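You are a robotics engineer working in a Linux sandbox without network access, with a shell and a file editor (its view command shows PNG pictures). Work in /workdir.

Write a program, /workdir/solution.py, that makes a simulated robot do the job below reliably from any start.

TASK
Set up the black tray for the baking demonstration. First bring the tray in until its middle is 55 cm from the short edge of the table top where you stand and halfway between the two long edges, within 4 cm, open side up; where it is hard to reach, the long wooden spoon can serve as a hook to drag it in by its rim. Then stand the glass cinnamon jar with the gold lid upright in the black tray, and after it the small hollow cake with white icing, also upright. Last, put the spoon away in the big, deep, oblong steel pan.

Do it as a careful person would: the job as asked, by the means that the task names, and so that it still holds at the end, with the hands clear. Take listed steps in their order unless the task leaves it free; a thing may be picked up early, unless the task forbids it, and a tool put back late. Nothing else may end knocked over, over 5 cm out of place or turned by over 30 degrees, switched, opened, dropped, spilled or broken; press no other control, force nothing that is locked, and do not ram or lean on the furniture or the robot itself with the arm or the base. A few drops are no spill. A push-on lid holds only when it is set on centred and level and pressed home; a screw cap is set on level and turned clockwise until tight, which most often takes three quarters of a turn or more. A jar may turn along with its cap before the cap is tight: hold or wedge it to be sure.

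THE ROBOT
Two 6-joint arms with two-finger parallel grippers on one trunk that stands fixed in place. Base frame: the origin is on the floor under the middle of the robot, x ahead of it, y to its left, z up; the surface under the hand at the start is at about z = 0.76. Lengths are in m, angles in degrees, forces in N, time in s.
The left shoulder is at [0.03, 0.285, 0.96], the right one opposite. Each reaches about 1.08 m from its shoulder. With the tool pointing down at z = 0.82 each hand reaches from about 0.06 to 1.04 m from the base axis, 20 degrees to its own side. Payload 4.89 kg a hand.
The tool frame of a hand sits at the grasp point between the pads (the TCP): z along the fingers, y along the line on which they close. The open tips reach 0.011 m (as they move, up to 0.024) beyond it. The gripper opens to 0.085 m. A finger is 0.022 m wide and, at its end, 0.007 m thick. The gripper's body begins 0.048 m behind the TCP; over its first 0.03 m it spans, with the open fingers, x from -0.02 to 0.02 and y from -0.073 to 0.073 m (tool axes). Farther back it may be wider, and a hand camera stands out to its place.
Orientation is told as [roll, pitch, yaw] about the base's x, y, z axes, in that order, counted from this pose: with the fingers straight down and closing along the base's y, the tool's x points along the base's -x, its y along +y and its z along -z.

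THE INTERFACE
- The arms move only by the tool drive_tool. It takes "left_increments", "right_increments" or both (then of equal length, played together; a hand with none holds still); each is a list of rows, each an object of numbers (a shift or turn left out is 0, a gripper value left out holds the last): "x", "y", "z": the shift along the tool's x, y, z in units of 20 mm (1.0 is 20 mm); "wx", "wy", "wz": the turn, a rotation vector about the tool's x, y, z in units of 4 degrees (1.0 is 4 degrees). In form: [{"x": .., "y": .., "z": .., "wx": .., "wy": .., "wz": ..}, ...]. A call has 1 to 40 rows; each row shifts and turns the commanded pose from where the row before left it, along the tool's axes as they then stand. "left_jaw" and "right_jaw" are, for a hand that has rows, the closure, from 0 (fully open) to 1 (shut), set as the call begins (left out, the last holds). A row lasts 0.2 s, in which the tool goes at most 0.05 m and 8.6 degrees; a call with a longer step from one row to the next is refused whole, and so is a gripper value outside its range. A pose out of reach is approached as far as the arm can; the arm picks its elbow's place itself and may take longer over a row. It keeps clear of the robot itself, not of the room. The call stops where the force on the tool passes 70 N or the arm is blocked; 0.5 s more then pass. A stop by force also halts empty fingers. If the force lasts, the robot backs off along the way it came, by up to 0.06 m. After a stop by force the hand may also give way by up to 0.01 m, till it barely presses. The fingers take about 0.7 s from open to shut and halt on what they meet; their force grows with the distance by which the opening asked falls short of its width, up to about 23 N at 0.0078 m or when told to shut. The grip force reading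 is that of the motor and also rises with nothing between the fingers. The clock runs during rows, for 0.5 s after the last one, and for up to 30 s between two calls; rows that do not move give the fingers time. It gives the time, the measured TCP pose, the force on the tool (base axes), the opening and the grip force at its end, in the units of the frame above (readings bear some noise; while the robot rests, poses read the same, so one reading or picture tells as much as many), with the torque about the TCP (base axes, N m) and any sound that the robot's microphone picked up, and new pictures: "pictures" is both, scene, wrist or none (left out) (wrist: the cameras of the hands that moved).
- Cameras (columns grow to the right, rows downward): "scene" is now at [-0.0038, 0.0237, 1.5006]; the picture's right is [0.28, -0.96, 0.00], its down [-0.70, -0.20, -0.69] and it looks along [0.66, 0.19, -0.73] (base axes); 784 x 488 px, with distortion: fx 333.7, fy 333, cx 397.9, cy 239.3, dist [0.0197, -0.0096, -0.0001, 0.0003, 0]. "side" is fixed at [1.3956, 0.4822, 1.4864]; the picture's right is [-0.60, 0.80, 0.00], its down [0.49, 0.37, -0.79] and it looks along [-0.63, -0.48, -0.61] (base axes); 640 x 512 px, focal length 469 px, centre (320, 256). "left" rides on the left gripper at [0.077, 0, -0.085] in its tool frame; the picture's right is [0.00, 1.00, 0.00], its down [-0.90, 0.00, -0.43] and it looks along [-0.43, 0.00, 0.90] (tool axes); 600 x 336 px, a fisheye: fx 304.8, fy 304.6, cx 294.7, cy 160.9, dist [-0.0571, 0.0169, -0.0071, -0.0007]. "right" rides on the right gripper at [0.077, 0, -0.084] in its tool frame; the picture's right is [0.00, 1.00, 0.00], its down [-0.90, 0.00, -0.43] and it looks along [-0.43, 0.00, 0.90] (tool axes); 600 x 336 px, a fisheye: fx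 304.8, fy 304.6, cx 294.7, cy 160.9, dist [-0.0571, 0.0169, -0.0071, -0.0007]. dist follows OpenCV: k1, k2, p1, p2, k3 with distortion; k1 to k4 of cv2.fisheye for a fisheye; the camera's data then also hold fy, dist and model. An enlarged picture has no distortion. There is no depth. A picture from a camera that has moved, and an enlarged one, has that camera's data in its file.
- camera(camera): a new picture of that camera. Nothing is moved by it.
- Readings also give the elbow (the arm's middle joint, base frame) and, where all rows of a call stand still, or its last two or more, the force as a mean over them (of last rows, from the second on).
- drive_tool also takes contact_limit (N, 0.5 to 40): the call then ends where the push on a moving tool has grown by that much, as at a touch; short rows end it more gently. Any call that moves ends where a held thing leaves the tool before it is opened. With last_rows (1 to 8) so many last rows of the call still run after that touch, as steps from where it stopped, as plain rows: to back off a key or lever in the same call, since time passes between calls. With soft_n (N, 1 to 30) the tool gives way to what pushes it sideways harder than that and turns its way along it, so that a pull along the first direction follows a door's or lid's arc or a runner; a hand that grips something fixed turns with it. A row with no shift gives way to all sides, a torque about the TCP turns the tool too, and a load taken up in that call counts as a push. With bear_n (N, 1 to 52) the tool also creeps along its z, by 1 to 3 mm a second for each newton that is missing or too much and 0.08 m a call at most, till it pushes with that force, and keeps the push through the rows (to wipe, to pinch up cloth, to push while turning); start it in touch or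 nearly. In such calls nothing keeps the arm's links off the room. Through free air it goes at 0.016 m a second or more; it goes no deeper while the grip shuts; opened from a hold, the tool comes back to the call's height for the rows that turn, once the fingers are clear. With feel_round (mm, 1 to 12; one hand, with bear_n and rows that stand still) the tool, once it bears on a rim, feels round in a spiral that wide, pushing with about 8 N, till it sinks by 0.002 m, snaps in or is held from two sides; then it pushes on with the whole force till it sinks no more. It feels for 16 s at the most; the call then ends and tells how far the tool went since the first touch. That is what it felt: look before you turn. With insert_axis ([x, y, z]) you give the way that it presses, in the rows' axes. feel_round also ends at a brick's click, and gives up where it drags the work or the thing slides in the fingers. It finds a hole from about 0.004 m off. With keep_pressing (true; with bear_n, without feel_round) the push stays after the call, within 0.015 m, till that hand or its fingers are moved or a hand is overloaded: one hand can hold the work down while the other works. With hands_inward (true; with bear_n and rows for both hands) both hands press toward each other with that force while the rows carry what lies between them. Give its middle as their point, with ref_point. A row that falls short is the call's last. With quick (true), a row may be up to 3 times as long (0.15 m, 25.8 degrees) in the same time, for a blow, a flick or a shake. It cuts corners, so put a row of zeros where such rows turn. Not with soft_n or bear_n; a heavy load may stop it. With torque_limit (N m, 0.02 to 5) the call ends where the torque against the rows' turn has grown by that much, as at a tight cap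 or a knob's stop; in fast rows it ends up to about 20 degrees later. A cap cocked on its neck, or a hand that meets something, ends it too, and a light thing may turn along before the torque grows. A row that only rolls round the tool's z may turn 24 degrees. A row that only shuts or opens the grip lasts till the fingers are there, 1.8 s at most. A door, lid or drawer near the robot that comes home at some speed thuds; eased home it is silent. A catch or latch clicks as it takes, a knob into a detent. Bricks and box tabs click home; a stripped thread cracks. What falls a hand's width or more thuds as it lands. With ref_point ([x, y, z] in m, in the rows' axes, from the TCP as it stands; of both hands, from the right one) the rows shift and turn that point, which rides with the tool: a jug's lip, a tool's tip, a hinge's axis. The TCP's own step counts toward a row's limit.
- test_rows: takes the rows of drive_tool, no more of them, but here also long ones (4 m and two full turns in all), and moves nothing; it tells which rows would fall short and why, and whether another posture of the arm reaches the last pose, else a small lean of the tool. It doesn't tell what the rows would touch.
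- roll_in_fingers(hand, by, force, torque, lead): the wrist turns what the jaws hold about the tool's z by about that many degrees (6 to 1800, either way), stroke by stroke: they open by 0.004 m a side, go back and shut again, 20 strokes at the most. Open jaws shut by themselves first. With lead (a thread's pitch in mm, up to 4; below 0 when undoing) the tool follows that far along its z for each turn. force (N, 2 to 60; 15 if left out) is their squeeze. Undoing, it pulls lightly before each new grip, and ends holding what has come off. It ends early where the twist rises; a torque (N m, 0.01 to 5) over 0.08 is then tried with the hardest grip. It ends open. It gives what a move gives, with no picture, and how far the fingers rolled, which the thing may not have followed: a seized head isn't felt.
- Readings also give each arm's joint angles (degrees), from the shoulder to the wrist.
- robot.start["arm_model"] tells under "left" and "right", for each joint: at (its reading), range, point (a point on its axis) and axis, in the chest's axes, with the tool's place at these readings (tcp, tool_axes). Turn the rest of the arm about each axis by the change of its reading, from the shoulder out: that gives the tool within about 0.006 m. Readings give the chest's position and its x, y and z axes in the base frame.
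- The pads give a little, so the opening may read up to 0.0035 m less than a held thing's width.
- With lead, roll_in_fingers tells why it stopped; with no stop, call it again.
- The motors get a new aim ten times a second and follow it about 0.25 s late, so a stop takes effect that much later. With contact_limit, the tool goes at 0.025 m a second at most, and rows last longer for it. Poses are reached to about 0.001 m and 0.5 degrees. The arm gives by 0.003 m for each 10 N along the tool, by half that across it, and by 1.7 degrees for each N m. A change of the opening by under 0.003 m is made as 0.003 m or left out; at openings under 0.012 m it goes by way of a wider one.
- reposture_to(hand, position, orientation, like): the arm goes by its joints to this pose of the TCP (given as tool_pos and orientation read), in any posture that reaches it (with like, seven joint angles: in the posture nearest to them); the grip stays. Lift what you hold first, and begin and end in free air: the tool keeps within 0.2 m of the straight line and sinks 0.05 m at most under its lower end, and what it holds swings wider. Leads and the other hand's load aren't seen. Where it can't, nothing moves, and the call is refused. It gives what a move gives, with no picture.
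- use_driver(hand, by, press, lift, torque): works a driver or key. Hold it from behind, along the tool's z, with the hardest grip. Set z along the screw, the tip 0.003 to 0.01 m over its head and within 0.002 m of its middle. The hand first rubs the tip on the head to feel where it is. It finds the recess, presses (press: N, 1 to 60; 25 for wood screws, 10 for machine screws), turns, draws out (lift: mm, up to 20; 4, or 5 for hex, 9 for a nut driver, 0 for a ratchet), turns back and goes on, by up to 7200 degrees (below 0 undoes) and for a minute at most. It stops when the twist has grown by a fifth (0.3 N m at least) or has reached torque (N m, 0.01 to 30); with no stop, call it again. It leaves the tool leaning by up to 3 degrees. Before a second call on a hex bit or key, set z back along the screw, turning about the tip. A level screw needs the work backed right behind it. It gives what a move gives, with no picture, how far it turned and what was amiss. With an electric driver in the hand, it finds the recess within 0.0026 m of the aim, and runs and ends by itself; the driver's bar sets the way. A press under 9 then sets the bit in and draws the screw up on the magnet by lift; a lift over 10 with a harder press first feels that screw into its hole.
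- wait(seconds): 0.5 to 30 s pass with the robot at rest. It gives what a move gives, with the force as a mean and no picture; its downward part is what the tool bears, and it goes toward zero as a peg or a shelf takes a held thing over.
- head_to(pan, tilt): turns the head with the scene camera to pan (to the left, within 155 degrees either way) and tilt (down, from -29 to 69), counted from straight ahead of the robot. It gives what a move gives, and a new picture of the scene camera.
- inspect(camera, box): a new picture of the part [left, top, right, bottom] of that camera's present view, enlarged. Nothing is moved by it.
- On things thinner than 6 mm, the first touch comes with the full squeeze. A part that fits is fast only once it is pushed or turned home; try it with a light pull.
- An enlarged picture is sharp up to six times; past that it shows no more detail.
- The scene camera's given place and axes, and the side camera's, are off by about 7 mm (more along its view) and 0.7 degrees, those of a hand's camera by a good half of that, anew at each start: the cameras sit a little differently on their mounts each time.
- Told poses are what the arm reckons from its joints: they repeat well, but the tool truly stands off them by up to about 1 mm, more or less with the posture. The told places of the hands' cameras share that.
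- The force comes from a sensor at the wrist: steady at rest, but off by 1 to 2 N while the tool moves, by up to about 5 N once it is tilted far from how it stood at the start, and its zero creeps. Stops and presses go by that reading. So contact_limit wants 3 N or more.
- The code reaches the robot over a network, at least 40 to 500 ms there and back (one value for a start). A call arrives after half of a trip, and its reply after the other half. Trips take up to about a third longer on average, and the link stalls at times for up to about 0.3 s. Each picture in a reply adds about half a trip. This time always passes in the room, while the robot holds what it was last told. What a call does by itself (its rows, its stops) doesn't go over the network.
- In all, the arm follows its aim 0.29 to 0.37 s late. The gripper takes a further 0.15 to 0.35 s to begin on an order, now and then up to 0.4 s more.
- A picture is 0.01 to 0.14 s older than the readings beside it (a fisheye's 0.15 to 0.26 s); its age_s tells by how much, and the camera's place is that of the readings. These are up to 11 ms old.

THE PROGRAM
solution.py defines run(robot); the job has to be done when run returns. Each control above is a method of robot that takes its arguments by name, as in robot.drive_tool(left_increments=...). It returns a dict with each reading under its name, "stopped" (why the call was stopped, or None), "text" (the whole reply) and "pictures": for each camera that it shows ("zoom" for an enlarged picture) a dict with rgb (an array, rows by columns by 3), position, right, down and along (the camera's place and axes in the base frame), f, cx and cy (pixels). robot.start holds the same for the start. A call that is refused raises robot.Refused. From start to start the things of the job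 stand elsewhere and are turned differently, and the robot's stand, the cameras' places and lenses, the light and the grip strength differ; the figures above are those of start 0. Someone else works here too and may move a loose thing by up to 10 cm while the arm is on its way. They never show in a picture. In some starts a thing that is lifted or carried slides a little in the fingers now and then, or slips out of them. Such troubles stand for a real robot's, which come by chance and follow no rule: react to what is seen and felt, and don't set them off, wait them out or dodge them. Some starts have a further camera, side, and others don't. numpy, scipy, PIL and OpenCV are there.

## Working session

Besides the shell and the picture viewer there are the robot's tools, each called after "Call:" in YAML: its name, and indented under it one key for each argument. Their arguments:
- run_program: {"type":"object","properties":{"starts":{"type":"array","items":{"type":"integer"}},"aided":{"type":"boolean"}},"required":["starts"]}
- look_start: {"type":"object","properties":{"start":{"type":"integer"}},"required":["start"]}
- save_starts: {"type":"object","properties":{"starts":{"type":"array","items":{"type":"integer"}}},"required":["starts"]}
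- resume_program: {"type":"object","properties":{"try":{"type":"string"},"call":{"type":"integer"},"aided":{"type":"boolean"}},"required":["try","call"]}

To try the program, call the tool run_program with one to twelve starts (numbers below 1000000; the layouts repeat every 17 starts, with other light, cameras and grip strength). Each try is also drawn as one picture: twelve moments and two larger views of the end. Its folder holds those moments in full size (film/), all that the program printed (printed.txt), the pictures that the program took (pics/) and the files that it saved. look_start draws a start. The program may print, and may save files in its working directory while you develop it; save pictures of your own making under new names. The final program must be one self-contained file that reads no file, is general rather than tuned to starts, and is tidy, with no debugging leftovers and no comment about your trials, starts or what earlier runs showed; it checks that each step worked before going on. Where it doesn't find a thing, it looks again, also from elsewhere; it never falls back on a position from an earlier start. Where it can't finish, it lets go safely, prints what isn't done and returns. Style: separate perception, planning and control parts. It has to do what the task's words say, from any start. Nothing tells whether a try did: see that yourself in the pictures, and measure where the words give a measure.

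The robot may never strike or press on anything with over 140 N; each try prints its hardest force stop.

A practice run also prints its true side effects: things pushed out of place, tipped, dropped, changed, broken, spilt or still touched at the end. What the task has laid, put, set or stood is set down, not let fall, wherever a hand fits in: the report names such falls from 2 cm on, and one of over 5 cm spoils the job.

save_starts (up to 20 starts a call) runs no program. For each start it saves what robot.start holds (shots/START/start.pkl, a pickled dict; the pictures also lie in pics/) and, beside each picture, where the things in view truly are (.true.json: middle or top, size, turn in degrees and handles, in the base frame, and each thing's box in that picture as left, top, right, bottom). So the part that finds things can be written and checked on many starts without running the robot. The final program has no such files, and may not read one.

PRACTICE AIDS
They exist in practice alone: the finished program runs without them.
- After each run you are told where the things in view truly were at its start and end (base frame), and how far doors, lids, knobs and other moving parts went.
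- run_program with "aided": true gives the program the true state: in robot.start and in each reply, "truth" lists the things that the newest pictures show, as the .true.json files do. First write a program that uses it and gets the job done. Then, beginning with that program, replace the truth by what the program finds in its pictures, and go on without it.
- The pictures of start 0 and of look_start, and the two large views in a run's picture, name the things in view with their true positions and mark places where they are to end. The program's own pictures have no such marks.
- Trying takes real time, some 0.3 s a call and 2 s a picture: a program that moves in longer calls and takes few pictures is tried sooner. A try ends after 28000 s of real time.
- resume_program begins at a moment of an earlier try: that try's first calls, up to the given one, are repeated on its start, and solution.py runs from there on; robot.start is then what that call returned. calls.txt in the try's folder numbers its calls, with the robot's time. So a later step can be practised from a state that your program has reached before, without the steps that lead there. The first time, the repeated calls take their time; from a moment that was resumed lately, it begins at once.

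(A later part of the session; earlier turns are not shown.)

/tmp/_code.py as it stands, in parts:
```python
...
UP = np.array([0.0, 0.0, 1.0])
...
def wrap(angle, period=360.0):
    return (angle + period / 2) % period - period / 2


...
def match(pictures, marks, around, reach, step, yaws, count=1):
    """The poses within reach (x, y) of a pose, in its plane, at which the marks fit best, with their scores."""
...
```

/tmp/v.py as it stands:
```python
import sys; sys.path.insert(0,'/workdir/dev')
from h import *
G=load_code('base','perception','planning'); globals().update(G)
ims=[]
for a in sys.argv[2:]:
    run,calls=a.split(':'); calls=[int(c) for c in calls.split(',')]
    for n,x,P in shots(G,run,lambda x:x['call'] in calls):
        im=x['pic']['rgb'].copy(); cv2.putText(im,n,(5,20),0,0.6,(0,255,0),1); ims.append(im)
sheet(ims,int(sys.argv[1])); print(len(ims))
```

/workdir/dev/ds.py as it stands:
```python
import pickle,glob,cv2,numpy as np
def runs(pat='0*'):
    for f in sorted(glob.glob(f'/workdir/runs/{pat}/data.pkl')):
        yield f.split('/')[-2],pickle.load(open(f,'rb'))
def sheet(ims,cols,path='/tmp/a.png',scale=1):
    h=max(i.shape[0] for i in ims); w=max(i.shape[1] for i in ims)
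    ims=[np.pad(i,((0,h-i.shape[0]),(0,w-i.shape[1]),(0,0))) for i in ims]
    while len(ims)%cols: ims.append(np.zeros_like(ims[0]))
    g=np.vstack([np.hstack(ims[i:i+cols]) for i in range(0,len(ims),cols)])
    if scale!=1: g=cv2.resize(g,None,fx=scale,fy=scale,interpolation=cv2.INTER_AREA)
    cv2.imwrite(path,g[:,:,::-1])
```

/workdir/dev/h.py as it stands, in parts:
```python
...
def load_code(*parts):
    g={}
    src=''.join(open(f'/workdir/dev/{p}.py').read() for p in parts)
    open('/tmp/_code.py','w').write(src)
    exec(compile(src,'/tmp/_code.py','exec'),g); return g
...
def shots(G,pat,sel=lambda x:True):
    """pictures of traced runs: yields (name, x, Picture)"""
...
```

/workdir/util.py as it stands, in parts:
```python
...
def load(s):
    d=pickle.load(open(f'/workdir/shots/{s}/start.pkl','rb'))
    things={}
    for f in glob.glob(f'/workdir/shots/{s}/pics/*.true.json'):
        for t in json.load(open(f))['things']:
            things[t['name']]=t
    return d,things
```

```bash
cd /workdir; for r in 012_start52 013_start52 012_start57 013_start64 013_start62 013_start55 013_start70; do echo == $r; grep -B1 -A9 "jaw: 0.247" runs/$r/log.txt | cut -c1-200 | head -14; done; grep -n "held thing" runs/013_start64/calls.txt | head; sed -n 85,95p runs/013_start64/calls.txt | cut -c1-400
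```

```text
== 012_start52
  [125] drive_tool {right: 12, contact_limit: 5.0} t=310.8 p=[1.0647, -0.178, 0.8172] w=0.0853 g=0.0 F=[0.1, 2.0, 0.2]
  [126] drive_tool {right: 1, right_jaw: 0.247} t=312.4 p=[1.0648, -0.1782, 0.8171] w=0.064 g=0.1 F=[-0.3, 2.2, 0.6]
  [127] drive_tool {right: 1, right_jaw: 0.329} t=313.8 p=[1.0647, -0.1779, 0.8176] w=0.0559 g=1.5 F=[-0.5, 2.2, 0.7]
  [128] drive_tool {right: 1, right_jaw: 0.371} t=315.2 p=[1.0647, -0.178, 0.8172] w=0.0529 g=2.2 F=[0.0, 1.7, 0.6]
  [129] drive_tool {right: 1, right_jaw: 0.412} t=316.8 p=[1.0646, -0.1778, 0.8175] w=0.0505 g=3.7 F=[-0.2, 1.9, 0.9]
      truth mini iced cake [1.066, -0.178, 0.804] -> [1.067, -0.178, 0.888] yaw -144.0 -145.0 tilt 0
  [130] drive_tool {right: 5} t=318.7 p=[1.0657, -0.1778, 0.9019] w=0.0505 g=3.0 F=[-0.1, 2.2, -0.7]
      truth mini iced cake [1.067, -0.178, 0.888] -> [0.853, 0.096, 0.887] yaw -145.0 -92.0 tilt 1
  [131] drive_tool {right: 16} t=322.9 p=[0.8528, 0.0955, 0.9017] w=0.05 g=2.8 F=[-0.9, 2.1, -0.5]
  [132] drive_tool {right: 1, pictures: wrist} t=324.1 p=[0.853, 0.0953, 0.9016] w=0.05 g=3.1 F=[-1.1, 2.2, -0.2]
FIND tray #132 reach 0.0 at [0.7926 0.0996 0.76  ] yaw -3.3 moved 0 score 0.64 share 0.49 err -1,-0 yaw 1 cpu 0.3
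== 013_start52
  [88] drive_tool {right: 13, contact_limit: 5.0} t=235.2 p=[1.0642, -0.1777, 0.8175] w=0.0853 g=0.1 F=[-0.2, 1.8, 0.6]
  [89] drive_tool {right: 1, right_jaw: 0.247} t=236.7 p=[1.0643, -0.1778, 0.8176] w=0.064 g=0.2 F=[-0.3, 1.6, 0.5]
  [90] drive_tool {right: 1, right_jaw: 0.329} t=238.1 p=[1.0643, -0.1775, 0.8183] w=0.0559 g=1.3 F=[-0.8, 2.1, 0.8]
  [91] drive_tool {right: 1, right_jaw: 0.371} t=240.2 p=[1.0644, -0.1781, 0.8169] w=0.0543 g=0.3 F=[0.1, 1.6, 0.5] STOP stopped in row 1 (right hand): the held thing left the tool; the commanded pose
  [92] drive_tool {right: 1, right_jaw: 0.371} t=241.4 p=[1.0645, -0.1778, 0.8173] w=0.0543 g=0.5 F=[0.0, 1.7, 0.7]
  [93] drive_tool {right: 1, right_jaw: 0.412} t=243.5 p=[1.0645, -0.1779, 0.8172] w=0.0548 g=2.0 F=[0.5, 1.7, 0.9] STOP stopped in row 1 (right hand): the held thing left the tool; the commanded pose
  [94] drive_tool {right: 1, right_jaw: 0.412} t=244.9 p=[1.0645, -0.1778, 0.8171] w=0.0537 g=0.1 F=[0.3, 1.4, 0.5] STOP stopped in row 1 (right hand): the held thing left the tool; the commanded pose
  [95] drive_tool {right: 4} t=246.1 p=[1.0645, -0.1778, 0.8172] w=0.0508 g=1.4 F=[0.2, 1.5, 0.6] STOP stopped in row 3 (right hand): the held thing left the tool; the commanded pose is now the
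  [96] drive_tool {right: 4} t=247.9 p=[1.0645, -0.1778, 0.8172] w=0.0508 g=1.8 F=[0.2, 1.4, 0.5]
  [97] drive_tool {right: 1, right_jaw: 0.449} t=250.0 p=[1.0645, -0.1778, 0.8173] w=0.0497 g=0.9 F=[0.1, 1.5, 0.5] STOP stopped in row 1 (right hand): the held thing left the tool; the commanded pose
  [98] drive_tool {right: 1, right_jaw: 0.449} t=251.2 p=[1.0645, -0.1778, 0.8173] w=0.0467 g=2.8 F=[0.1, 1.3, 0.6]
== 012_start57
  [74] drive_tool {right: 12, contact_limit: 5.0} t=206.9 p=[0.8145, -0.1951, 0.8179] w=0.0853 g=0.0 F=[0.0, -0.6, -1.0]
  [75] drive_tool {right: 1, right_jaw: 0.247} t=208.6 p=[0.8144, -0.1951, 0.8178] w=0.0644 g=0.0 F=[-0.3, -0.5, -0.9]
  [76] drive_tool {right: 1, right_jaw: 0.329} t=210.4 p=[0.8144, -0.195, 0.8179] w=0.0577 g=0.8 F=[-0.1, -0.4, -0.9]
  [77] drive_tool {right: 1, right_jaw: 0.371} t=212.1 p=[0.8144, -0.195, 0.8179] w=0.0531 g=2.0 F=[-0.1, -0.5, -0.9]
  [78] drive_tool {right: 1, right_jaw: 0.412} t=213.9 p=[0.8144, -0.195, 0.8182] w=0.0508 g=4.1 F=[-0.1, -0.3, -0.4]
      truth mini iced cake [0.814, -0.195, 0.804] -> [0.814, -0.195, 0.888] yaw 90.0 90.0 tilt 0
  [79] drive_tool {right: 5} t=216.0 p=[0.8145, -0.1952, 0.9023] w=0.0508 g=3.8 F=[-0.2, -0.5, -1.6]
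      truth mini iced cake [0.814, -0.195, 0.888] -> [0.849, 0.09, 0.888] yaw 90.0 124.0 tilt 0
  [80] drive_tool {right: 13} t=219.8 p=[0.8498, 0.0903, 0.9029] w=0.0508 g=4.1 F=[1.6, -1.0, -0.8]
  [81] drive_tool {right: 1, pictures: wrist} t=221.1 p=[0.8498, 0.09, 0.903] w=0.0508 g=4.1 F=[1.5, -1.2, -0.6]
FIND tray #81 reach 0.0 at [0.7945 0.1023 0.76  ] yaw -10.5 moved 4 score 0.69 share 0.42 err -0,1 yaw 1 cpu 0.3
== 013_start64
  [74] drive_tool {right: 12, contact_limit: 5.0} t=184.9 p=[0.8332, -0.193, 0.8179] w=0.0853 g=0.0 F=[-0.4, -0.4, 0.6]
  [75] drive_tool {right: 1, right_jaw: 0.247} t=186.3 p=[0.8331, -0.193, 0.8178] w=0.0641 g=0.2 F=[-0.9, -0.6, 0.7]
  [76] drive_tool {right: 1, right_jaw: 0.329} t=187.6 p=[0.8331, -0.193, 0.8179] w=0.0577 g=0.2 F=[-0.8, 0.0, 0.7]
  [77] drive_tool {right: 1, right_jaw: 0.371} t=189.5 p=[0.8331, -0.1929, 0.8175] w=0.0557 g=1.5 F=[-1.1, 0.0, 0.4] STOP stopped in row 1 (right hand): the held thing left the tool; the commanded pos
  [78] drive_tool {right: 1, right_jaw: 0.371} t=191.2 p=[0.8331, -0.1929, 0.8176] w=0.0635 g=0.1 F=[-0.8, -0.5, 0.5]
  [79] drive_tool {right: 1, right_jaw: 0.412} t=192.5 p=[0.8329, -0.1928, 0.8183] w=0.0493 g=4.1 F=[-0.8, 0.4, 1.3]
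      truth mini iced cake [0.832, -0.193, 0.802] -> [0.832, -0.193, 0.927] yaw 152.0 152.0 tilt 0
  [80] drive_tool {right: 7} t=194.8 p=[0.8328, -0.1928, 0.9422] w=0.0487 g=3.4 F=[-0.7, 0.0, 0.3]
      truth mini iced cake [0.832, -0.193, 0.927] -> [0.787, 0.16, 0.927] yaw 152.0 -173.0 tilt 1
  [81] drive_tool {right: 16} t=198.8 p=[0.7869, 0.1606, 0.9429] w=0.0487 g=3.2 F=[-0.5, -0.3, -0.2]
  [82] drive_tool {right: 1, pictures: wrist} t=199.9 p=[0.7871, 0.1606, 0.9427] w=0.0487 g=3.7 F=[-0.2, -0.4, 0.0]
== 013_start62
  [100] drive_tool {right: 13, contact_limit: 5.0} t=227.5 p=[0.9, -0.2024, 0.8171] w=0.085 g=0.1 F=[-0.4, -0.5, 0.1]
  [101] drive_tool {right: 1, right_jaw: 0.247} t=228.9 p=[0.9, -0.2024, 0.817] w=0.064 g=0.1 F=[-0.3, -0.8, -0.1]
  [102] drive_tool {right: 1, right_jaw: 0.329} t=230.4 p=[0.9, -0.2024, 0.8171] w=0.0573 g=0.1 F=[-0.4, -0.2, 0.0]
  [103] drive_tool {right: 1, right_jaw: 0.371} t=232.1 p=[0.8994, -0.2022, 0.8165] w=0.0624 g=1.9 F=[-0.2, -0.4, 0.3] STOP stopped in row 1 (right hand): the held thing left the tool; the commanded p
  [104] drive_tool {right: 1, right_jaw: 0.371} t=233.1 p=[0.8994, -0.2022, 0.8165] w=0.0538 g=1.1 F=[0.1, -0.7, 0.3]
  [105] drive_tool {right: 1, right_jaw: 0.412} t=234.5 p=[0.8994, -0.2021, 0.8164] w=0.0491 g=4.0 F=[-0.3, -0.5, 0.2]
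      truth mini iced cake [0.898, -0.203, 0.803] -> [0.899, -0.203, 0.888] yaw -101.0 -101.0 tilt 0
  [106] drive_tool {right: 5} t=236.2 p=[0.8997, -0.2021, 0.9019] w=0.0491 g=4.3 F=[-0.2, -0.6, -0.6]
      truth mini iced cake [0.899, -0.203, 0.888] -> [0.85, 0.105, 0.888] yaw -101.0 -51.0 tilt 0
  [107] drive_tool {right: 15} t=240.0 p=[0.8499, 0.1067, 0.9024] w=0.0491 g=3.9 F=[0.0, 0.4, -0.8]
  [108] drive_tool {right: 1, pictures: wrist} t=241.0 p=[0.8499, 0.1067, 0.9022] w=0.0491 g=3.7 F=[0.2, -0.1, -0.9]
== 013_start55
  [88] drive_tool {right: 13, contact_limit: 5.0} t=222.3 p=[0.8755, -0.1959, 0.8166] w=0.0853 g=0.1 F=[0.3, -0.2, -3.4]
  [89] drive_tool {right: 1, right_jaw: 0.247} t=223.8 p=[0.8755, -0.1959, 0.8166] w=0.0645 g=0.1 F=[0.2, -0.3, -3.6]
  [90] drive_tool {right: 1, right_jaw: 0.329} t=225.3 p=[0.8754, -0.1959, 0.8169] w=0.0577 g=0.1 F=[0.4, -0.1, -2.8]
  [91] drive_tool {right: 1, right_jaw: 0.371} t=226.9 p=[0.8752, -0.1958, 0.8169] w=0.0533 g=2.4 F=[0.2, -0.2, -3.2]
  [92] drive_tool {right: 1, right_jaw: 0.412} t=229.0 p=[0.8753, -0.1959, 0.8165] w=0.0512 g=9.0 F=[0.6, -0.2, -3.4] STOP stopped in row 1 (right hand): the held thing left the tool; the commanded po
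  [93] drive_tool {right: 1, right_jaw: 0.412} t=230.1 p=[0.8753, -0.1957, 0.8169] w=0.0507 g=1.1 F=[0.5, 0.2, -2.7] STOP stopped in row 1 (right hand): the held thing left the tool; the commanded pos
  [94] drive_tool {right: 4} t=231.8 p=[0.8753, -0.1957, 0.8169] w=0.0507 g=1.7 F=[0.2, -0.1, -3.0]
  [95] drive_tool {right: 4} t=233.6 p=[0.8753, -0.1957, 0.8169] w=0.0507 g=1.2 F=[-0.1, 0.3, -2.2]
  [96] drive_tool {right: 1, right_jaw: 0.449} t=235.1 p=[0.8751, -0.1954, 0.8173] w=0.0468 g=3.6 F=[0.0, 0.0, -1.6]
      truth mini iced cake [0.873, -0.196, 0.803] -> [0.873, -0.196, 0.885] yaw 147.0 148.0 tilt 1
  [97] drive_tool {right: 5} t=237.0 p=[0.8752, -0.1957, 0.9009] w=0.0473 g=6.1 F=[-0.3, 0.0, -3.3]
== 013_start70
  [74] drive_tool {right: 13, contact_limit: 5.0} t=175.9 p=[0.9709, -0.2305, 0.8165] w=0.0847 g=0.0 F=[-0.1, 1.0, 0.5]
  [75] drive_tool {right: 1, right_jaw: 0.247} t=177.3 p=[0.9708, -0.2305, 0.8163] w=0.064 g=0.1 F=[0.1, 0.9, 1.0]
  [76] drive_tool {right: 1, right_jaw: 0.329} t=178.6 p=[0.9708, -0.2304, 0.8164] w=0.0572 g=0.5 F=[0.0, 1.3, 1.0]
  [77] drive_tool {right: 1, right_jaw: 0.371} t=180.5 p=[0.9706, -0.23, 0.8163] w=0.0547 g=0.0 F=[0.2, 0.4, 0.2] STOP stopped in row 1 (right hand): the held thing left the tool; the commanded pose i
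  [78] drive_tool {right: 1, right_jaw: 0.371} t=182.1 p=[0.9706, -0.23, 0.8164] w=0.0536 g=1.0 F=[0.2, 0.4, 0.4]
  [79] drive_tool {right: 1, right_jaw: 0.412} t=183.4 p=[0.9705, -0.2297, 0.8169] w=0.0496 g=3.2 F=[0.4, 0.9, 1.2]
      truth mini iced cake [0.972, -0.23, 0.803] -> [0.972, -0.23, 0.887] yaw -178.0 -179.0 tilt 0
  [80] drive_tool {right: 5} t=185.2 p=[0.9705, -0.2301, 0.9004] w=0.0492 g=3.6 F=[0.5, 0.9, -0.4]
      truth mini iced cake [0.972, -0.23, 0.887] -> [0.853, -0.003, 0.889] yaw -179.0 -136.0 tilt 0
  [81] drive_tool {right: 12} t=188.3 p=[0.8518, -0.0039, 0.902] w=0.0492 g=3.6 F=[0.1, 0.5, -0.6]
  [82] drive_tool {right: 1, pictures: wrist} t=189.2 p=[0.8518, -0.004, 0.902] w=0.0492 g=3.1 F=[0.0, 0.3, -0.7]
85 210.5 s drive_tool
86 212.2 s drive_tool
87 214.2 s drive_tool
88 219.5 s drive_tool
89 223.4 s drive_tool
90 224.4 s drive_tool
91 226.5 s drive_tool
92 227.5 s drive_tool
93 229.5 s drive_tool
94 230.6 s drive_tool
95 234.2 s drive_tool
```

```bash
cd /workdir; python - <<'E'
import json,glob
f=sorted(glob.glob('shots/0/pics/*scene.true.json')+glob.glob('shots/0/*.true.json'))
print(f)
for t in json.load(open(f[0])): print(t)
E
ls runs/013_start63 runs/013_start63/film
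```

```text
['shots/0/pics/000_scene.true.json']
time_s
things
runs/013_start63:
calls.txt
film
film.png
log.txt
pics
printed.txt
shots.pkl
solution.py

runs/013_start63/film:
00_0s.png
01_35s.png
02_88s.png
03_134s.png
04_185s.png
05_260s.png
06_385s.png
07_499s.png
08_582s.png
09_660s.png
10_765s.png
11_861s.png
```

```bash
cd /workdir; diff runs/012_start52/solution.py runs/013_start52/solution.py; python - <<'E'
import json,glob
for t in json.load(open('shots/0/pics/000_scene.true.json'))['things']: print(t)
E
```

```text
813c813,816
<         self.reading = self.robot.drive_tool(**{self.side + "_increments": rows}, **options)
---
>         try:
>             self.reading = self.robot.drive_tool(**{self.side + "_increments": rows}, **options)
>         except self.robot.Refused as refusal:
>             raise Trouble(f"the robot refused a move: {refusal}") from refusal
863,867d865
<     def squeeze_softly(self, width):
<         """Shuts by small steps on something soft, to a hold well below the force that dents it."""
<         for squash in (-0.006, 0.001, 0.0045, 0.008):
<             self.set_opening(width - squash)
< 
876d873
< 
880c877,879
<     GRIP_WIDTHS = {"jar": (0.052, 0.07), "cake": (0.045, 0.06), "spoon": (0.005, 0.018)}
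---
>     GRIP_WIDTHS = {"jar": (0.045, 0.07), "spoon": (0.005, 0.05)}
>     CAKE_OPENINGS = (0.064, 0.057, 0.0535, 0.05, 0.0468, 0.0436, 0.0404)
>     CAKE_FORCE = 2.0        # a step more adds under 3 N, which stays below the force that dents it
885a885
>         self.openings = list(self.CAKE_OPENINGS)
892c892,896
<         def seems_so():
---
>         """Whether the thing is between the fingers. A slack grip on the cake is tightened to find out."""
>         for _ in range(2):
>             if self.hand.squeeze < (self.CAKE_FORCE if self.name == "cake" else 8.0):
>                 self.hand.pause(4)      # the fingers may still be on their way
>         if self.name != "cake":
894,899c898,901
<             return least < self.hand.opening < most and self.hand.squeeze > 0.8
< 
<         for _ in range(2):              # a light grip may waver for a moment
<             if not seems_so():
<                 self.hand.pause(5)
<         return seems_so()
---
>             return least < self.hand.opening < most and self.hand.squeeze > 1.0
>         while self.hand.squeeze < self.CAKE_FORCE and self.openings:
>             self.hand.set_opening(self.openings.pop(0))
>         return self.hand.squeeze > 0.5
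902,905c904,905
<         if self.name == "cake":
<             self.hand.squeeze_softly(SHAPES["cake"].width)
<         else:
<             self.hand.set_opening(0.0)
---
>         for _ in range(4 if self.name == "cake" else 1):
>             self.hand.set_opening(self.openings.pop(0) if self.name == "cake" else 0.0)
943a944,952
>     def put_back(self, origin, things):
>         """Sets the thing down where it came from or, failing that, on whatever is under it."""
>         try:
>             self.carry(origin, things)
>             self.set_down(origin)
>         except Trouble:
>             if self.is_held():
>                 self.hand.feel(shifted(self.hand.pose, (TABLE_Z - self.pose[2, 3]) * UP), force=3.0)
> 
1067a1077,1079
>         for other, pose in without(self.things, name).items():
>             if other in HOMES and self.holds(name, place_of(pose)):
>                 picture.hide_thing(other, pose)
1069,1070c1081,1082
<         if (nearby.score * nearby.share > there.score * there.share + 0.08
<                 or (there.share > 0.15 and there.score < 0.6 * look.sure)):
---
>         moved = nearby.score > look.sure and nearby.score * nearby.share > there.score * there.share + 0.08
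>         if moved or (there.share > 0.15 and there.score < 0.05):
1169,1171c1181
<                 with suppress(Trouble):
<                     load.carry(origin, self.things)
<                     load.set_down(origin)
---
>                 load.put_back(origin, self.things)
{'name': 'black tray', 'centre': [1.016, -0.014, 0.791], 'size': [0.3, 0.22, 0.06], 'yaw': -156.0, 'tilt': 0, 'foot_top_z': [0.761, 0.821], 'box': [447, 150, 535, 217]}
{'name': 'skirted table top', 'top': [1.145, 0.0, 0.76], 'size': [1.74, 0.6], 'yaw': 180.0}
{'name': 'sealed cinnamon jar', 'centre': [0.705, -0.294, 0.808], 'size': [0.064, 0.064, 0.095], 'yaw': -38.0, 'tilt': 2, 'foot_top_z': [0.76, 0.857], 'box': [563, 239, 600, 277]}
{'name': 'mini iced cake', 'centre': [0.93, -0.294, 0.802], 'size': [0.06, 0.057, 0.085], 'yaw': -152.0, 'tilt': 0, 'foot_top_z': [0.76, 0.845], 'box': [559, 193, 589, 223]}
{'name': 'wooden spoon', 'centre': [0.578, 0.15, 0.768], 'size': [0.299, 0.048, 0.016], 'yaw': -90.0, 'tilt': 0, 'foot_top_z': [0.76, 0.776], 'handles': [[0.578, 0.209, 0.766]], 'box': [394, 262, 466, 283]}
{'name': 'deep steel pan', 'centre': [0.4, -0.13, 0.814], 'size': [0.259, 0.194, 0.1], 'yaw': -90.0, 'tilt': 0, 'foot_top_z': [0.764, 0.864], 'box': [450, 279, 596, 408]}
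{'name': 'lidded tub lid', 'centre': [0.485, 0.25, 0.824], 'size': [0.13, 0.13, 0.01], 'yaw': -175.0, 'tilt': 0, 'foot_top_z': [0.819, 0.829], 'box': [340, 252, 395, 296]}
{'name': 'lidded tub', 'centre': [0.485, 0.25, 0.793], 'size': [0.122, 0.122, 0.065], 'yaw': -175.0, 'tilt': 0, 'foot_top_z': [0.76, 0.825], 'box': [345, 290, 388, 304]}
{'name': 'steel tray', 'centre': [0.4, -0.13, 0.78], 'size': [0.319, 0.259, 0.04], 'yaw': -90.0, 'tilt': 0, 'foot_top_z': [0.76, 0.8], 'box': [433, 282, 600, 430]}
```

```bash
cd /workdir; cat > /tmp/t12.py <<'E'
import sys,re; sys.path.insert(0,'/workdir/dev')
from h import *
G=load_code('base','perception','planning'); globals().update(G)
rows=[]
for D in sorted(glob.glob('/workdir/runs/01[1-9]_start*')):
    if not os.path.exists(D+'/shots.pkl'): continue
    S=pickle.load(open(D+'/shots.pkl','rb')); L=[l for l in open(D+'/log.txt') if l.startswith('  [')]
    for i,l in enumerate(L):
        if 'jaw: 0.247' in l:
            n=int(re.match(r'  \[(\d+)',l).group(1))
            x=[x for x in S if x['call']<n][-1]; t=x['truth']['mini iced cake']; T=x['tool']
            close=np.degrees(np.arctan2(T[1,1],T[0,1])); tilt=np.degrees(np.arccos(-T[2,2]))
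            seq=[]
            for m in L[i:i+9]:
                if 'jaw: 0.0' in m: break
                a=re.search(r'w=([0-9.]+) g=([-0-9.]+)',m); seq.append(f"{float(a.group(1))*1000:.1f}/{a.group(2)}"+('!' if 'left the tool' in m else ''))
            p=np.array(eval(re.search(r'p=(\[[^]]*\])',l).group(1)))
            off=(p-t['centre'])
            rows.append((wrap(close-t['yaw'],180),f"{D[-11:]} rel {wrap(close-t['yaw'],360):5.0f} tilt {tilt:3.0f} side {x['cam'][0]} off y {1000*off@T[:3,1]:.1f} fwd {1000*off@np.cross(T[:3,1],UP):.1f} {' '.join(seq)}"))
for r in sorted(rows): print(f"{r[0]:4.0f}",r[1])
E
python /tmp/t12.py; python /tmp/v.py 2 013_start52:85,87,101 013_start63:85
```

```text
 -90 012_start53 rel   -90 tilt  15 side r off y 1.7 fwd -0.5 64.0/0.0 57.2/0.0 53.9/1.6 50.8/2.2 50.8/2.5 50.8/2.1 50.8/2.1 50.8/1.7 50.8/1.8
 -61 012_start59 rel   119 tilt  15 side r off y 0.4 fwd -0.9 63.9/0.0 57.3/1.0 52.4/2.5 50.5/4.2 50.5/3.7 50.5/3.8 50.5/3.4 50.5/3.6 50.5/3.8
 -57 013_start64 rel   -57 tilt  15 side r off y -0.1 fwd 1.1 64.1/0.2 57.7/0.2 55.7/1.5! 63.5/0.1 49.3/4.1 48.7/3.4 48.7/3.2 48.7/3.7 48.7/3.5
 -55 011_start47 rel   -55 tilt   0 side r off y 0.2 fwd -0.3 64.0/0.1 57.6/0.2 54.0/1.1 51.2/3.5 50.8/2.3! 50.8/2.5 50.8/2.4 50.8/2.0 50.8/2.1
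 -54 011_start50 rel   126 tilt   0 side r off y 1.0 fwd 1.6 64.1/0.1 57.1/0.5 53.5/1.6 50.4/3.1 50.4/2.3 50.4/2.7 50.4/2.9 50.4/2.3 50.4/2.8
 -54 012_start55 rel   -54 tilt  28 side r off y -1.2 fwd 3.8 64.5/0.0 57.7/0.4 52.8/1.2 49.7/3.6 49.7/2.2 49.7/3.1 49.7/2.8 49.7/2.7 49.7/2.9
 -54 013_start63 rel   -54 tilt  40 side r off y -1.1 fwd -0.6 64.0/0.0 56.8/0.1 53.1/1.4 50.4/2.6 50.4/1.9 50.4/1.8 50.4/1.8 52.5/0.2 44.0/0.1
 -53 012_start55 rel   -53 tilt  28 side r off y -0.1 fwd 2.9 64.5/0.0 57.2/0.1 52.8/1.9 49.9/3.4 49.7/3.4 49.7/2.9 49.7/2.9 49.7/3.4 49.7/3.3
 -53 012_start55 rel   -53 tilt  28 side r off y -0.4 fwd 3.7 64.5/0.1 57.2/0.2 53.6/1.4 49.7/3.1 49.7/3.0 49.7/2.8 49.7/2.5 49.7/2.5 49.7/2.3
 -53 012_start55 rel   -53 tilt  28 side r off y -0.1 fwd 3.9 64.5/0.0 57.2/0.0 53.6/0.2 50.7/1.5! 50.7/1.4 50.7/0.9 50.7/0.6 50.7/0.9 50.7/0.8
 -53 013_start55 rel   -53 tilt  28 side r off y -1.5 fwd 4.3 64.5/0.1 57.7/0.1 53.3/2.4 51.2/9.0! 50.7/1.1! 50.7/1.7 50.7/1.2 46.8/3.6 47.3/6.1
 -52 012_start55 rel   -52 tilt  28 side r off y -0.9 fwd 3.1 64.5/0.0 57.2/0.3 53.3/2.4 52.0/5.7! 50.4/1.5! 50.4/1.4 50.4/1.3 50.4/1.4 50.4/1.2
 -51 012_start55 rel   -51 tilt  28 side r off y -1.1 fwd 3.6 64.5/0.0 57.2/0.0 53.6/0.5 50.7/1.6! 50.7/1.8 50.7/1.0 50.7/1.1 50.7/1.6 50.7/0.8
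 -50 011_start46 rel   -50 tilt  40 side r off y 1.5 fwd 0.3 64.4/0.0 57.6/0.4 52.4/2.7 50.4/3.4 50.0/3.1 50.0/3.0 50.0/2.6 50.0/2.8 50.0/2.6
 -49 012_start55 rel   -49 tilt  28 side r off y 0.1 fwd 4.3 64.0/0.1 56.7/0.1 54.1/0.8 48.9/2.8 48.9/2.5 48.9/1.6! 48.9/1.7 48.9/2.1 48.9/2.1
 -49 012_start55 rel   -49 tilt  28 side r off y 0.2 fwd 4.4 64.5/0.0 57.2/0.0 53.6/1.3 50.7/1.1! 51.2/1.4 51.2/1.7 51.2/2.1 51.2/2.0 51.2/1.8
 -48 013_start63 rel   -48 tilt  40 side r off y -0.3 fwd 0.5 64.3/0.0 57.9/0.5 54.7/0.8! 50.4/12.1 50.4/5.1 52.0/7.0! 49.6/0.1! 49.6/0.1 49.6/0.0
 -46 013_start67 rel   134 tilt   0 side r off y -0.2 fwd 1.5 64.1/0.0 57.7/1.2 54.0/2.3 51.2/3.2 51.2/3.4 51.2/3.4 51.2/3.6 51.2/4.0 51.2/2.9
 -45 012_start55 rel   -45 tilt  28 side r off y -0.5 fwd 3.2 64.5/0.0 57.7/0.8 54.9/2.3! 53.6/0.8! 49.9/3.9 49.9/3.4 49.7/2.6 49.7/2.5 49.7/2.6
 -43 012_start48 rel   137 tilt  28 side r off y 1.0 fwd -2.1 64.4/0.1 57.8/1.1 53.5/2.7 51.2/4.3 51.2/3.1! 50.8/3.6 50.8/3.6 50.8/3.0 50.8/3.2
 -35 013_start65 rel   145 tilt  28 side r off y 0.9 fwd -0.1 63.7/0.1 57.2/1.0! 57.2/0.5 54.4/2.3 51.8/3.9 51.5/3.3 51.5/3.2 51.5/2.7 51.5/2.7
 -29 012_start56 rel   151 tilt  15 side r off y 1.6 fwd -0.1 64.0/0.2 57.5/1.6 53.2/2.7 50.8/4.5 50.8/4.1 50.8/4.0 50.8/4.2 50.8/3.5 50.8/4.2
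 -24 012_start44 rel   156 tilt  28 side r off y -1.6 fwd 2.3 64.4/0.0 57.6/0.9 54.0/2.0 50.7/3.0 50.7/2.5 50.7/1.5 50.7/2.7 50.7/2.5 50.7/3.0
 -23 013_start61 rel   157 tilt  28 side r off y -0.7 fwd -1.2 64.4/0.1 57.7/0.3 54.0/1.5! 54.0/1.5 49.3/4.0 48.7/3.4 48.7/3.9 48.7/4.1 48.7/3.7
 -21 011_start44 rel   159 tilt  28 side r off y -1.1 fwd 2.5 64.4/0.1 57.6/0.8 54.0/1.4 50.7/3.3 50.7/2.3 50.7/2.5 50.7/2.2 50.7/1.9 50.7/2.7
  -5 012_start58 rel    -5 tilt  40 side r off y 0.1 fwd 0.4 64.5/0.2 57.7/0.6 53.3/2.1 50.7/4.1 50.4/3.4 50.4/3.2 50.4/3.3 50.4/3.3 50.4/2.7
   1 012_start57 rel     1 tilt  15 side r off y -1.1 fwd 0.4 64.4/0.0 57.7/0.8 53.1/2.0 50.8/4.1 50.8/3.8 50.8/4.1 50.8/4.1 50.8/4.0 50.8/3.8
   9 012_start54 rel     9 tilt  54 side r off y 1.1 fwd 8.7 63.9/0.0 57.7/1.2 52.7/2.5 52.4/5.8! 51.5/3.5 51.5/2.9 51.5/3.4 51.5/2.8 51.5/2.8
  11 011_start43 rel    11 tilt  28 side r off y 0.0 fwd 3.3 64.1/0.0 57.6/0.8 54.0/1.5 50.8/3.0 50.8/2.2 50.8/2.8 50.8/2.8 50.8/3.1 50.8/2.6
  19 013_start62 rel  -161 tilt  15 side r off y 1.3 fwd 2.2 64.0/0.1 57.3/0.1 62.4/1.9! 53.8/1.1 49.1/4.0 49.1/4.3 49.1/3.9 49.1/3.7 49.1/4.4
  21 011_start45 rel  -159 tilt  15 side r off y 2.2 fwd 1.5 64.4/0.0 57.7/0.7 52.6/1.4 50.7/2.8 50.7/2.7 50.7/2.6 50.7/2.2 50.7/2.3 50.7/2.5
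  25 011_start49 rel  -155 tilt  15 side r off y -1.2 fwd -1.5 64.5/0.0 57.7/0.7 54.1/1.6 50.7/2.9 50.7/3.4 50.7/3.3 50.7/2.7 50.7/3.2 50.7/2.2
  25 013_start66 rel  -155 tilt  15 side r off y 1.1 fwd 0.2 64.0/0.2 57.6/0.5 53.7/1.7 50.8/3.1 50.8/2.8 50.4/1.8 50.4/2.3 50.4/2.8 50.4/2.4
  29 012_start60 rel    29 tilt  28 side r off y 3.2 fwd 5.6 64.4/0.1 67.2/0.0! 56.3/1.8 53.2/3.2 50.8/5.1 50.4/4.9 50.4/4.4 50.4/4.9 50.4/4.8
  39 013_start68 rel  -141 tilt   0 side r off y 0.8 fwd 0.1 64.1/0.1 57.1/1.3 54.0/2.6 50.7/3.4 50.7/3.1 50.7/3.0 50.7/3.4 50.7/2.8 50.7/3.3
  39 012_start51 rel  -141 tilt   0 side r off y -0.8 fwd -1.0 64.0/0.0 58.0/1.7 54.4/1.6 50.8/5.7 59.6/1.8! 50.8/2.8 50.4/2.5 50.4/2.8 50.4/2.8
  83 013_start69 rel    83 tilt  40 side r off y 1.0 fwd 0.5 63.9/0.0 57.7/1.1 54.9/1.1! 54.9/0.7 51.2/3.3 51.2/2.8 51.2/2.6 51.2/2.4 51.2/3.2
  83 012_start52 rel    83 tilt  40 side r off y 1.0 fwd 0.8 64.0/0.1 55.9/1.5 52.9/2.2 50.5/3.7 50.5/3.0 50.0/2.8 50.0/3.1 50.0/3.1 50.0/3.0
  83 013_start52 rel    83 tilt  40 side r off y 0.4 fwd 1.0 64.0/0.2 55.9/1.3 54.3/0.3! 54.3/0.5 54.8/2.0! 53.7/0.1! 50.8/1.4! 50.8/1.8 49.7/0.9!
  90 013_start70 rel   -90 tilt  15 side r off y -0.4 fwd 0.8 64.0/0.1 57.2/0.5 54.7/0.0! 53.6/1.0 49.6/3.2 49.2/3.6 49.2/3.6 49.2/3.1 49.2/3.2
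4
```

View /tmp/a.png

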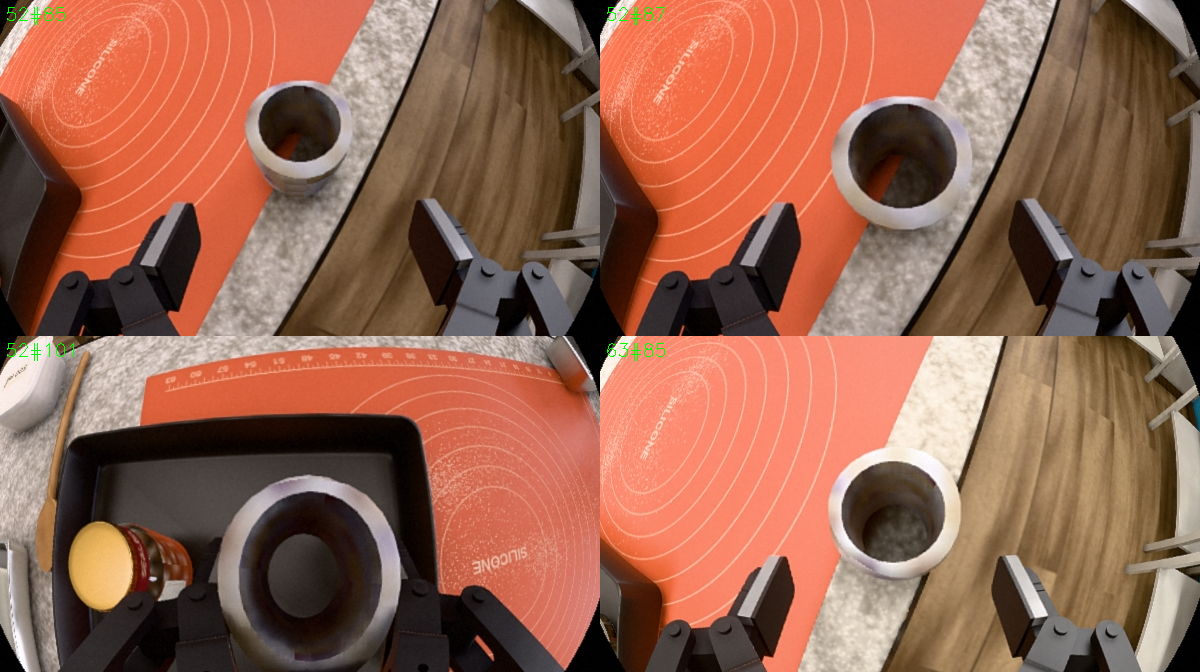

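```bash
cd /workdir; for r in 013_start55 013_start52 013_start62 013_start65 013_start66 013_start67 012_start52; do echo == $r; grep -B10 "slipped" runs/$r/log.txt | grep -v FIND | cut -c1-210 ; done | head -130
```

```text
== 013_start55
  [52] drive_tool {left: 1, pictures: wrist} t=136.2 p=[0.7715, -0.1167, 0.8819] w=0.0848 g=0.0 F=[0.3, -0.2, 0.8]
  [53] drive_tool {left: 12, contact_limit: 5.0} t=139.7 p=[0.7713, -0.1166, 0.8277] w=0.0848 g=0.1 F=[0.1, -0.4, 0.9]
  [54] drive_tool {left: 1, left_jaw: 1.0} t=142.1 p=[0.7713, -0.1166, 0.8273] w=0.0637 g=40.6 F=[0.2, -0.3, 0.5]
      truth sealed cinnamon jar [0.771, -0.116, 0.809] -> [0.775, -0.109, 0.809] yaw -161.0 -168.0 tilt 1
  [55] drive_tool {left: 5} t=144.0 p=[0.7712, -0.117, 0.9118] w=0.0343 g=1.8 F=[0.1, 0.3, 0.1] STOP stopped in row 5 (left hand): the held thing left the tool; the commanded pose is now the 
  [56] drive_tool {left: 4} t=145.8 p=[0.7712, -0.117, 0.9119] w=0.0 g=30.1 F=[0.7, -0.2, 0.4]
  [57] drive_tool {left: 1, left_jaw: 0.0} t=147.7 p=[0.7713, -0.117, 0.9119] w=0.0853 g=0.0 F=[0.1, -0.2, 0.6]
  [58] drive_tool {left: 6} t=149.4 p=[0.7697, -0.1157, 0.972] w=0.0853 g=0.0 F=[0.0, -0.4, 0.4]
PRINT Trouble: the jar slipped out of the fingers. Looking again.
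== 013_start52
  [51] drive_tool {left: 3} t=147.1 p=[0.6589, -0.1395, 0.8826] w=0.0848 g=0.1 F=[0.0, -0.7, -0.1]
  [52] drive_tool {left: 1, pictures: wrist} t=148.3 p=[0.6589, -0.1393, 0.8824] w=0.0848 g=0.0 F=[-0.1, -0.3, 0.0]
  [53] drive_tool {left: 13, contact_limit: 5.0} t=152.1 p=[0.659, -0.139, 0.8272] w=0.0848 g=0.1 F=[0.2, -0.3, 0.5]
  [54] drive_tool {left: 1, left_jaw: 1.0} t=154.6 p=[0.6588, -0.1393, 0.8277] w=0.064 g=25.5 F=[-0.7, -0.3, 2.5]
  [55] drive_tool {left: 5} t=156.6 p=[0.6596, -0.1397, 0.9114] w=0.0497 g=1.8 F=[0.0, -0.2, -0.6] STOP stopped in row 5 (left hand): the held thing left the tool; the commanded pose is now the 
  [56] drive_tool {left: 4} t=158.4 p=[0.6596, -0.1397, 0.9117] w=0.0 g=20.6 F=[0.0, -0.8, -0.2]
  [57] drive_tool {left: 1, left_jaw: 0.0} t=160.4 p=[0.6596, -0.1397, 0.9117] w=0.0853 g=0.1 F=[0.0, -0.8, 0.0]
  [58] drive_tool {left: 6} t=162.6 p=[0.6594, -0.1396, 1.0111] w=0.0853 g=0.1 F=[0.6, -0.3, -0.2]
PRINT Trouble: the jar slipped out of the fingers. Looking again.
== 013_start62
  [63] drive_tool {left: 1, pictures: wrist} t=150.3 p=[0.6048, -0.1208, 0.8814] w=0.085 g=0.1 F=[-1.1, 0.6, 0.8]
  [64] drive_tool {left: 12, contact_limit: 5.0} t=153.6 p=[0.6047, -0.1212, 0.8274] w=0.085 g=0.0 F=[-1.3, 0.6, 0.0]
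  [65] drive_tool {left: 1, left_jaw: 1.0} t=155.9 p=[0.6047, -0.1211, 0.8275] w=0.0636 g=40.0 F=[-0.8, 1.1, 0.4]
      truth sealed cinnamon jar [0.605, -0.121, 0.808] -> [0.608, -0.118, 0.808] yaw 119.0 116.0 tilt 0
  [66] drive_tool {left: 5} t=157.5 p=[0.6046, -0.1211, 0.9096] w=0.0359 g=1.8 F=[-0.4, 0.3, 0.5] STOP stopped in row 5 (left hand): the held thing left the tool; the commanded pose is now the 
  [67] drive_tool {left: 4} t=159.1 p=[0.6046, -0.1211, 0.9097] w=0.0 g=31.4 F=[-0.3, 0.3, 0.5]
  [68] drive_tool {left: 1, left_jaw: 0.0} t=160.8 p=[0.6045, -0.1211, 0.9097] w=0.0846 g=0.1 F=[-0.5, 0.3, 0.5]
  [69] drive_tool {left: 6} t=162.8 p=[0.6044, -0.1204, 1.0098] w=0.0846 g=0.0 F=[-1.6, 0.5, 0.4]
PRINT Trouble: the jar slipped out of the fingers. Looking again.
== 013_start65
  [99] drive_tool {left: 3} t=255.7 p=[0.8597, 0.0428, 0.8407] w=0.0299 g=0.1 F=[-1.0, -0.3, -0.3]
  [100] drive_tool {left: 1, pictures: wrist} t=256.8 p=[0.8596, 0.0427, 0.8408] w=0.0299 g=0.0 F=[-0.6, -0.4, -0.2]
  [101] drive_tool {left: 13, contact_limit: 5.0} t=261.2 p=[0.8591, 0.0429, 0.7852] w=0.0299 g=0.0 F=[-0.6, -0.4, -0.9]
  [102] drive_tool {left: 1, left_jaw: 1.0} t=262.9 p=[0.859, 0.0428, 0.7852] w=0.0112 g=24.5 F=[-0.3, -0.3, -0.6]
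      truth wooden spoon [0.867, 0.052, 0.768] -> [0.877, 0.055, 0.768] yaw -135.0 -137.0 tilt 13
  [103] drive_tool {left: 7} t=264.7 p=[0.8594, 0.0433, 0.8797] w=0.0 g=19.2 F=[-1.7, 0.3, 0.2] STOP stopped in row 6 (left hand): the held thing left the tool; the commanded pose is now the 
  [104] drive_tool {left: 1, left_jaw: 0.647} t=266.2 p=[0.8594, 0.0432, 0.8796] w=0.0299 g=0.0 F=[-1.2, -0.4, -0.3]
  [105] drive_tool {left: 8} t=268.4 p=[0.8587, 0.0434, 0.9825] w=0.0299 g=0.1 F=[-1.3, -0.8, -0.2]
PRINT Trouble: the spoon slipped out of the fingers. Looking again.
== 013_start66
  [101] drive_tool {left: 3} t=226.1 p=[0.578, 0.1885, 0.8399] w=0.0304 g=0.1 F=[0.2, -0.4, 0.4]
  [102] drive_tool {left: 1, pictures: wrist} t=227.0 p=[0.578, 0.1885, 0.84] w=0.0304 g=0.0 F=[-0.1, -0.3, 0.4]
  [103] drive_tool {left: 12, contact_limit: 5.0} t=230.9 p=[0.5783, 0.1886, 0.7851] w=0.0304 g=0.0 F=[-1.0, -0.1, 0.5]
  [104] drive_tool {left: 1, left_jaw: 1.0} t=232.4 p=[0.5783, 0.1886, 0.7851] w=0.0112 g=24.4 F=[-0.9, -0.2, 0.3]
      truth wooden spoon [0.578, 0.2, 0.768] -> [0.58, 0.204, 0.768] yaw -90.0 -91.0 tilt 13
  [105] drive_tool {left: 7} t=234.0 p=[0.5783, 0.1886, 0.8693] w=0.0 g=20.3 F=[-0.2, -0.3, 0.2] STOP stopped in row 5 (left hand): the held thing left the tool; the commanded pose is now the 
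  [106] drive_tool {left: 1, left_jaw: 0.647} t=235.3 p=[0.5783, 0.1886, 0.8695] w=0.0299 g=0.1 F=[0.0, -0.5, 0.0]
  [107] drive_tool {left: 8} t=237.6 p=[0.578, 0.1877, 1.0142] w=0.0299 g=0.3 F=[-0.6, 0.4, -0.3]
PRINT Trouble: the spoon slipped out of the fingers. Looking again.
== 013_start67
  [100] drive_tool {left: 3} t=249.8 p=[0.5782, 0.1372, 0.8405] w=0.0305 g=0.0 F=[0.0, 0.5, 0.7]
  [101] drive_tool {left: 1, pictures: wrist} t=250.9 p=[0.5783, 0.1372, 0.8403] w=0.0305 g=0.1 F=[0.0, 0.4, 0.7]
  [102] drive_tool {left: 12, contact_limit: 5.0} t=255.1 p=[0.5786, 0.1373, 0.7849] w=0.0305 g=0.0 F=[-0.1, 0.4, 0.3]
  [103] drive_tool {left: 1, left_jaw: 1.0} t=256.8 p=[0.5786, 0.1373, 0.7849] w=0.0112 g=23.7 F=[0.1, 0.4, -0.1]
      truth wooden spoon [0.578, 0.15, 0.768] -> [0.575, 0.159, 0.768] yaw -90.0 -89.0 tilt 0
  [104] drive_tool {left: 7} t=258.8 p=[0.579, 0.1374, 0.9026] w=0.0 g=17.2 F=[-0.4, 0.0, -0.3] STOP stopped in row 7 (left hand): the held thing left the tool; the commanded pose is now the 
  [105] drive_tool {left: 1, left_jaw: 0.647} t=260.5 p=[0.579, 0.1376, 0.9024] w=0.03 g=0.1 F=[-0.2, -0.1, -0.4]
  [106] drive_tool {left: 8} t=263.0 p=[0.5781, 0.1378, 1.0479] w=0.03 g=0.1 F=[-0.2, -0.1, -0.7]
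PRINT Trouble: the spoon slipped out of the fingers. Looking again.
--
  [119] drive_tool {left: 3} t=288.6 p=[0.5767, 0.1468, 0.84] w=0.0297 g=0.1 F=[0.0, 0.4, 0.2]
  [120] drive_tool {left: 1, pictures: wrist} t=289.7 p=[0.5768, 0.1469, 0.8402] w=0.0297 g=0.0 F=[-0.2, 0.4, 0.1]
  [121] drive_tool {left: 12, contact_limit: 5.0} t=293.9 p=[0.5767, 0.1472, 0.7848] w=0.0297 g=0.0 F=[-0.2, 0.4, 0.2]
  [122] drive_tool {left: 1, left_jaw: 1.0} t=295.6 p=[0.5767, 0.1473, 0.7849] w=0.0112 g=24.2 F=[-0.1, 0.4, 0.6]
      truth wooden spoon [0.576, 0.159, 0.768] -> [0.58, 0.163, 0.768] yaw -89.0 -90.0 tilt 13
  [123] drive_tool {left: 7} t=297.4 p=[0.5763, 0.1472, 0.879] w=0.0 g=19.2 F=[0.2, 0.0, -0.4] STOP stopped in row 6 (left hand): the held thing left the tool; the commanded pose is now the 
  [124] drive_tool {left: 1, left_jaw: 0.647} t=299.1 p=[0.5763, 0.1473, 0.8789] w=0.03 g=0.1 F=[0.3, -0.1, -0.8]
  [125] drive_tool {left: 8} t=301.6 p=[0.5764, 0.1477, 1.0238] w=0.03 g=0.0 F=[0.0, 0.5, -0.6]
PRINT Trouble: the spoon slipped out of the fingers. Looking again.
== 012_start52
  [53] drive_tool {left: 13, contact_limit: 5.0} t=148.3 p=[0.6583, -0.1392, 0.8269] w=0.0848 g=0.1 F=[0.3, -0.4, 0.0]
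  [54] drive_tool {left: 1, left_jaw: 1.0} t=150.7 p=[0.6584, -0.1392, 0.8273] w=0.0637 g=25.7 F=[0.1, 0.1, 0.1]
  [55] drive_tool {left: 5} t=153.1 p=[0.6577, -0.1391, 0.9118] w=0.0489 g=1.8 F=[0.5, -0.3, -0.5] STOP stopped in row 5 (left hand): the held thing left the tool; the commanded pose is now the 
  [56] drive_tool {left: 5} t=153.8 p=[0.6578, -0.1391, 0.912] w=0.0 g=20.7 F=[0.2, -0.1, -0.3] STOP stopped in row 1 (left hand): the held thing left the tool; the commanded pose is now the 
  [57] drive_tool {left: 5} t=155.8 p=[0.6577, -0.1391, 0.912] w=0.0 g=21.2 F=[0.2, -0.3, -0.5]
  [58] drive_tool {left: 5} t=157.7 p=[0.6577, -0.1391, 0.9119] w=0.0 g=20.6 F=[0.4, -0.2, -0.7]
  [59] drive_tool {left: 5} t=159.7 p=[0.6577, -0.1391, 0.912] w=0.0 g=21.0 F=[0.4, -0.3, -0.3]
  [60] drive_tool {left: 1, left_jaw: 0.0} t=161.7 p=[0.6577, -0.1391, 0.912] w=0.0853 g=0.3 F=[0.4, -0.2, -0.6]
  [61] drive_tool {left: 6} t=163.9 p=[0.6581, -0.1392, 1.0119] w=0.0853 g=0.0 F=[0.0, -0.1, -0.2]
PRINT Trouble: the jar slipped out of the fingers. Looking again.
--
  [70] drive_tool {left: 13, contact_limit: 5.0} t=185.0 p=[0.659, -0.1383, 0.827] w=0.0853 g=0.0 F=[0.0, -0.5, 0.1]
  [71] drive_tool {left: 1, left_jaw: 1.0} t=187.4 p=[0.6589, -0.1384, 0.8272] w=0.0637 g=25.8 F=[-0.5, 0.0, 0.4]
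  [72] drive_tool {left: 5} t=189.3 p=[0.6591, -0.1383, 0.9112] w=0.0532 g=0.6 F=[-0.1, -0.5, -0.3] STOP stopped in row 5 (left hand): the held thing left the tool; the commanded pose is now the 
  [73] drive_tool {left: 5} t=191.3 p=[0.6591, -0.1385, 0.9115] w=0.0 g=20.9 F=[-0.1, 0.1, 0.4]
  [74] drive_tool {left: 5} t=193.3 p=[0.6591, -0.1385, 0.9115] w=0.0 g=21.5 F=[-0.4, 0.0, 0.5]
  [75] drive_tool {left: 5} t=195.3 p=[0.6591, -0.1385, 0.9115] w=0.0 g=21.1 F=[-0.3, -0.1, 0.3]
  [76] drive_tool {left: 5} t=197.3 p=[0.6591, -0.1385, 0.9115] w=0.0 g=21.0 F=[-0.3, -0.2, 0.3]
  [77] drive_tool {left: 1, left_jaw: 0.0} t=199.5 p=[0.6591, -0.1385, 0.9115] w=0.0848 g=0.0 F=[-0.2, 0.1, 0.4]
  [78] drive_tool {left: 6} t=201.7 p=[0.6588, -0.1386, 1.0112] w=0.0848 g=0.1 F=[0.1, -0.2, -0.4]
PRINT Trouble: the jar slipped out of the fingers. Looking again.
--
  [87] drive_tool {left: 13, contact_limit: 5.0} t=223.0 p=[0.6586, -0.1383, 0.8274] w=0.0848 g=0.2 F=[-0.4, -0.1, 0.7]
  [88] drive_tool {left: 1, left_jaw: 1.0} t=225.2 p=[0.6584, -0.1382, 0.8277] w=0.0637 g=26.0 F=[-0.5, -1.0, 2.8]
      truth sealed cinnamon jar [0.658, -0.138, 0.807] -> [0.667, -0.123, 0.808] yaw -53.0 -64.0 tilt 0
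  [89] drive_tool {left: 5} t=227.4 p=[0.6584, -0.1378, 0.912] w=0.0532 g=0.1 F=[0.2, 0.2, 0.0] STOP stopped in row 5 (left hand): the held thing left the tool; the commanded pose is now the 
  [90] drive_tool {left: 5} t=229.4 p=[0.6584, -0.1378, 0.9118] w=0.0 g=21.0 F=[0.2, 0.0, 0.1]
  [91] drive_tool {left: 5} t=231.3 p=[0.6584, -0.1378, 0.9118] w=0.0 g=20.9 F=[0.1, -0.1, 0.0]
  [92] drive_tool {left: 5} t=233.3 p=[0.6584, -0.1378, 0.9118] w=0.0 g=20.9 F=[0.1, 0.0, 0.0]
  [93] drive_tool {left: 5} t=235.3 p=[0.6584, -0.1378, 0.9118] w=0.0 g=20.4 F=[0.1, -0.3, 0.1]
  [94] drive_tool {left: 1, left_jaw: 0.0} t=237.7 p=[0.6585, -0.1378, 0.9119] w=0.0853 g=0.1 F=[0.1, -0.1, -0.1]
  [95] drive_tool {left: 6} t=239.9 p=[0.6582, -0.1375, 1.0118] w=0.0853 g=0.0 F=[-0.1, 0.1, -0.1]
PRINT Trouble: the jar slipped out of the fingers. Looking again.
```

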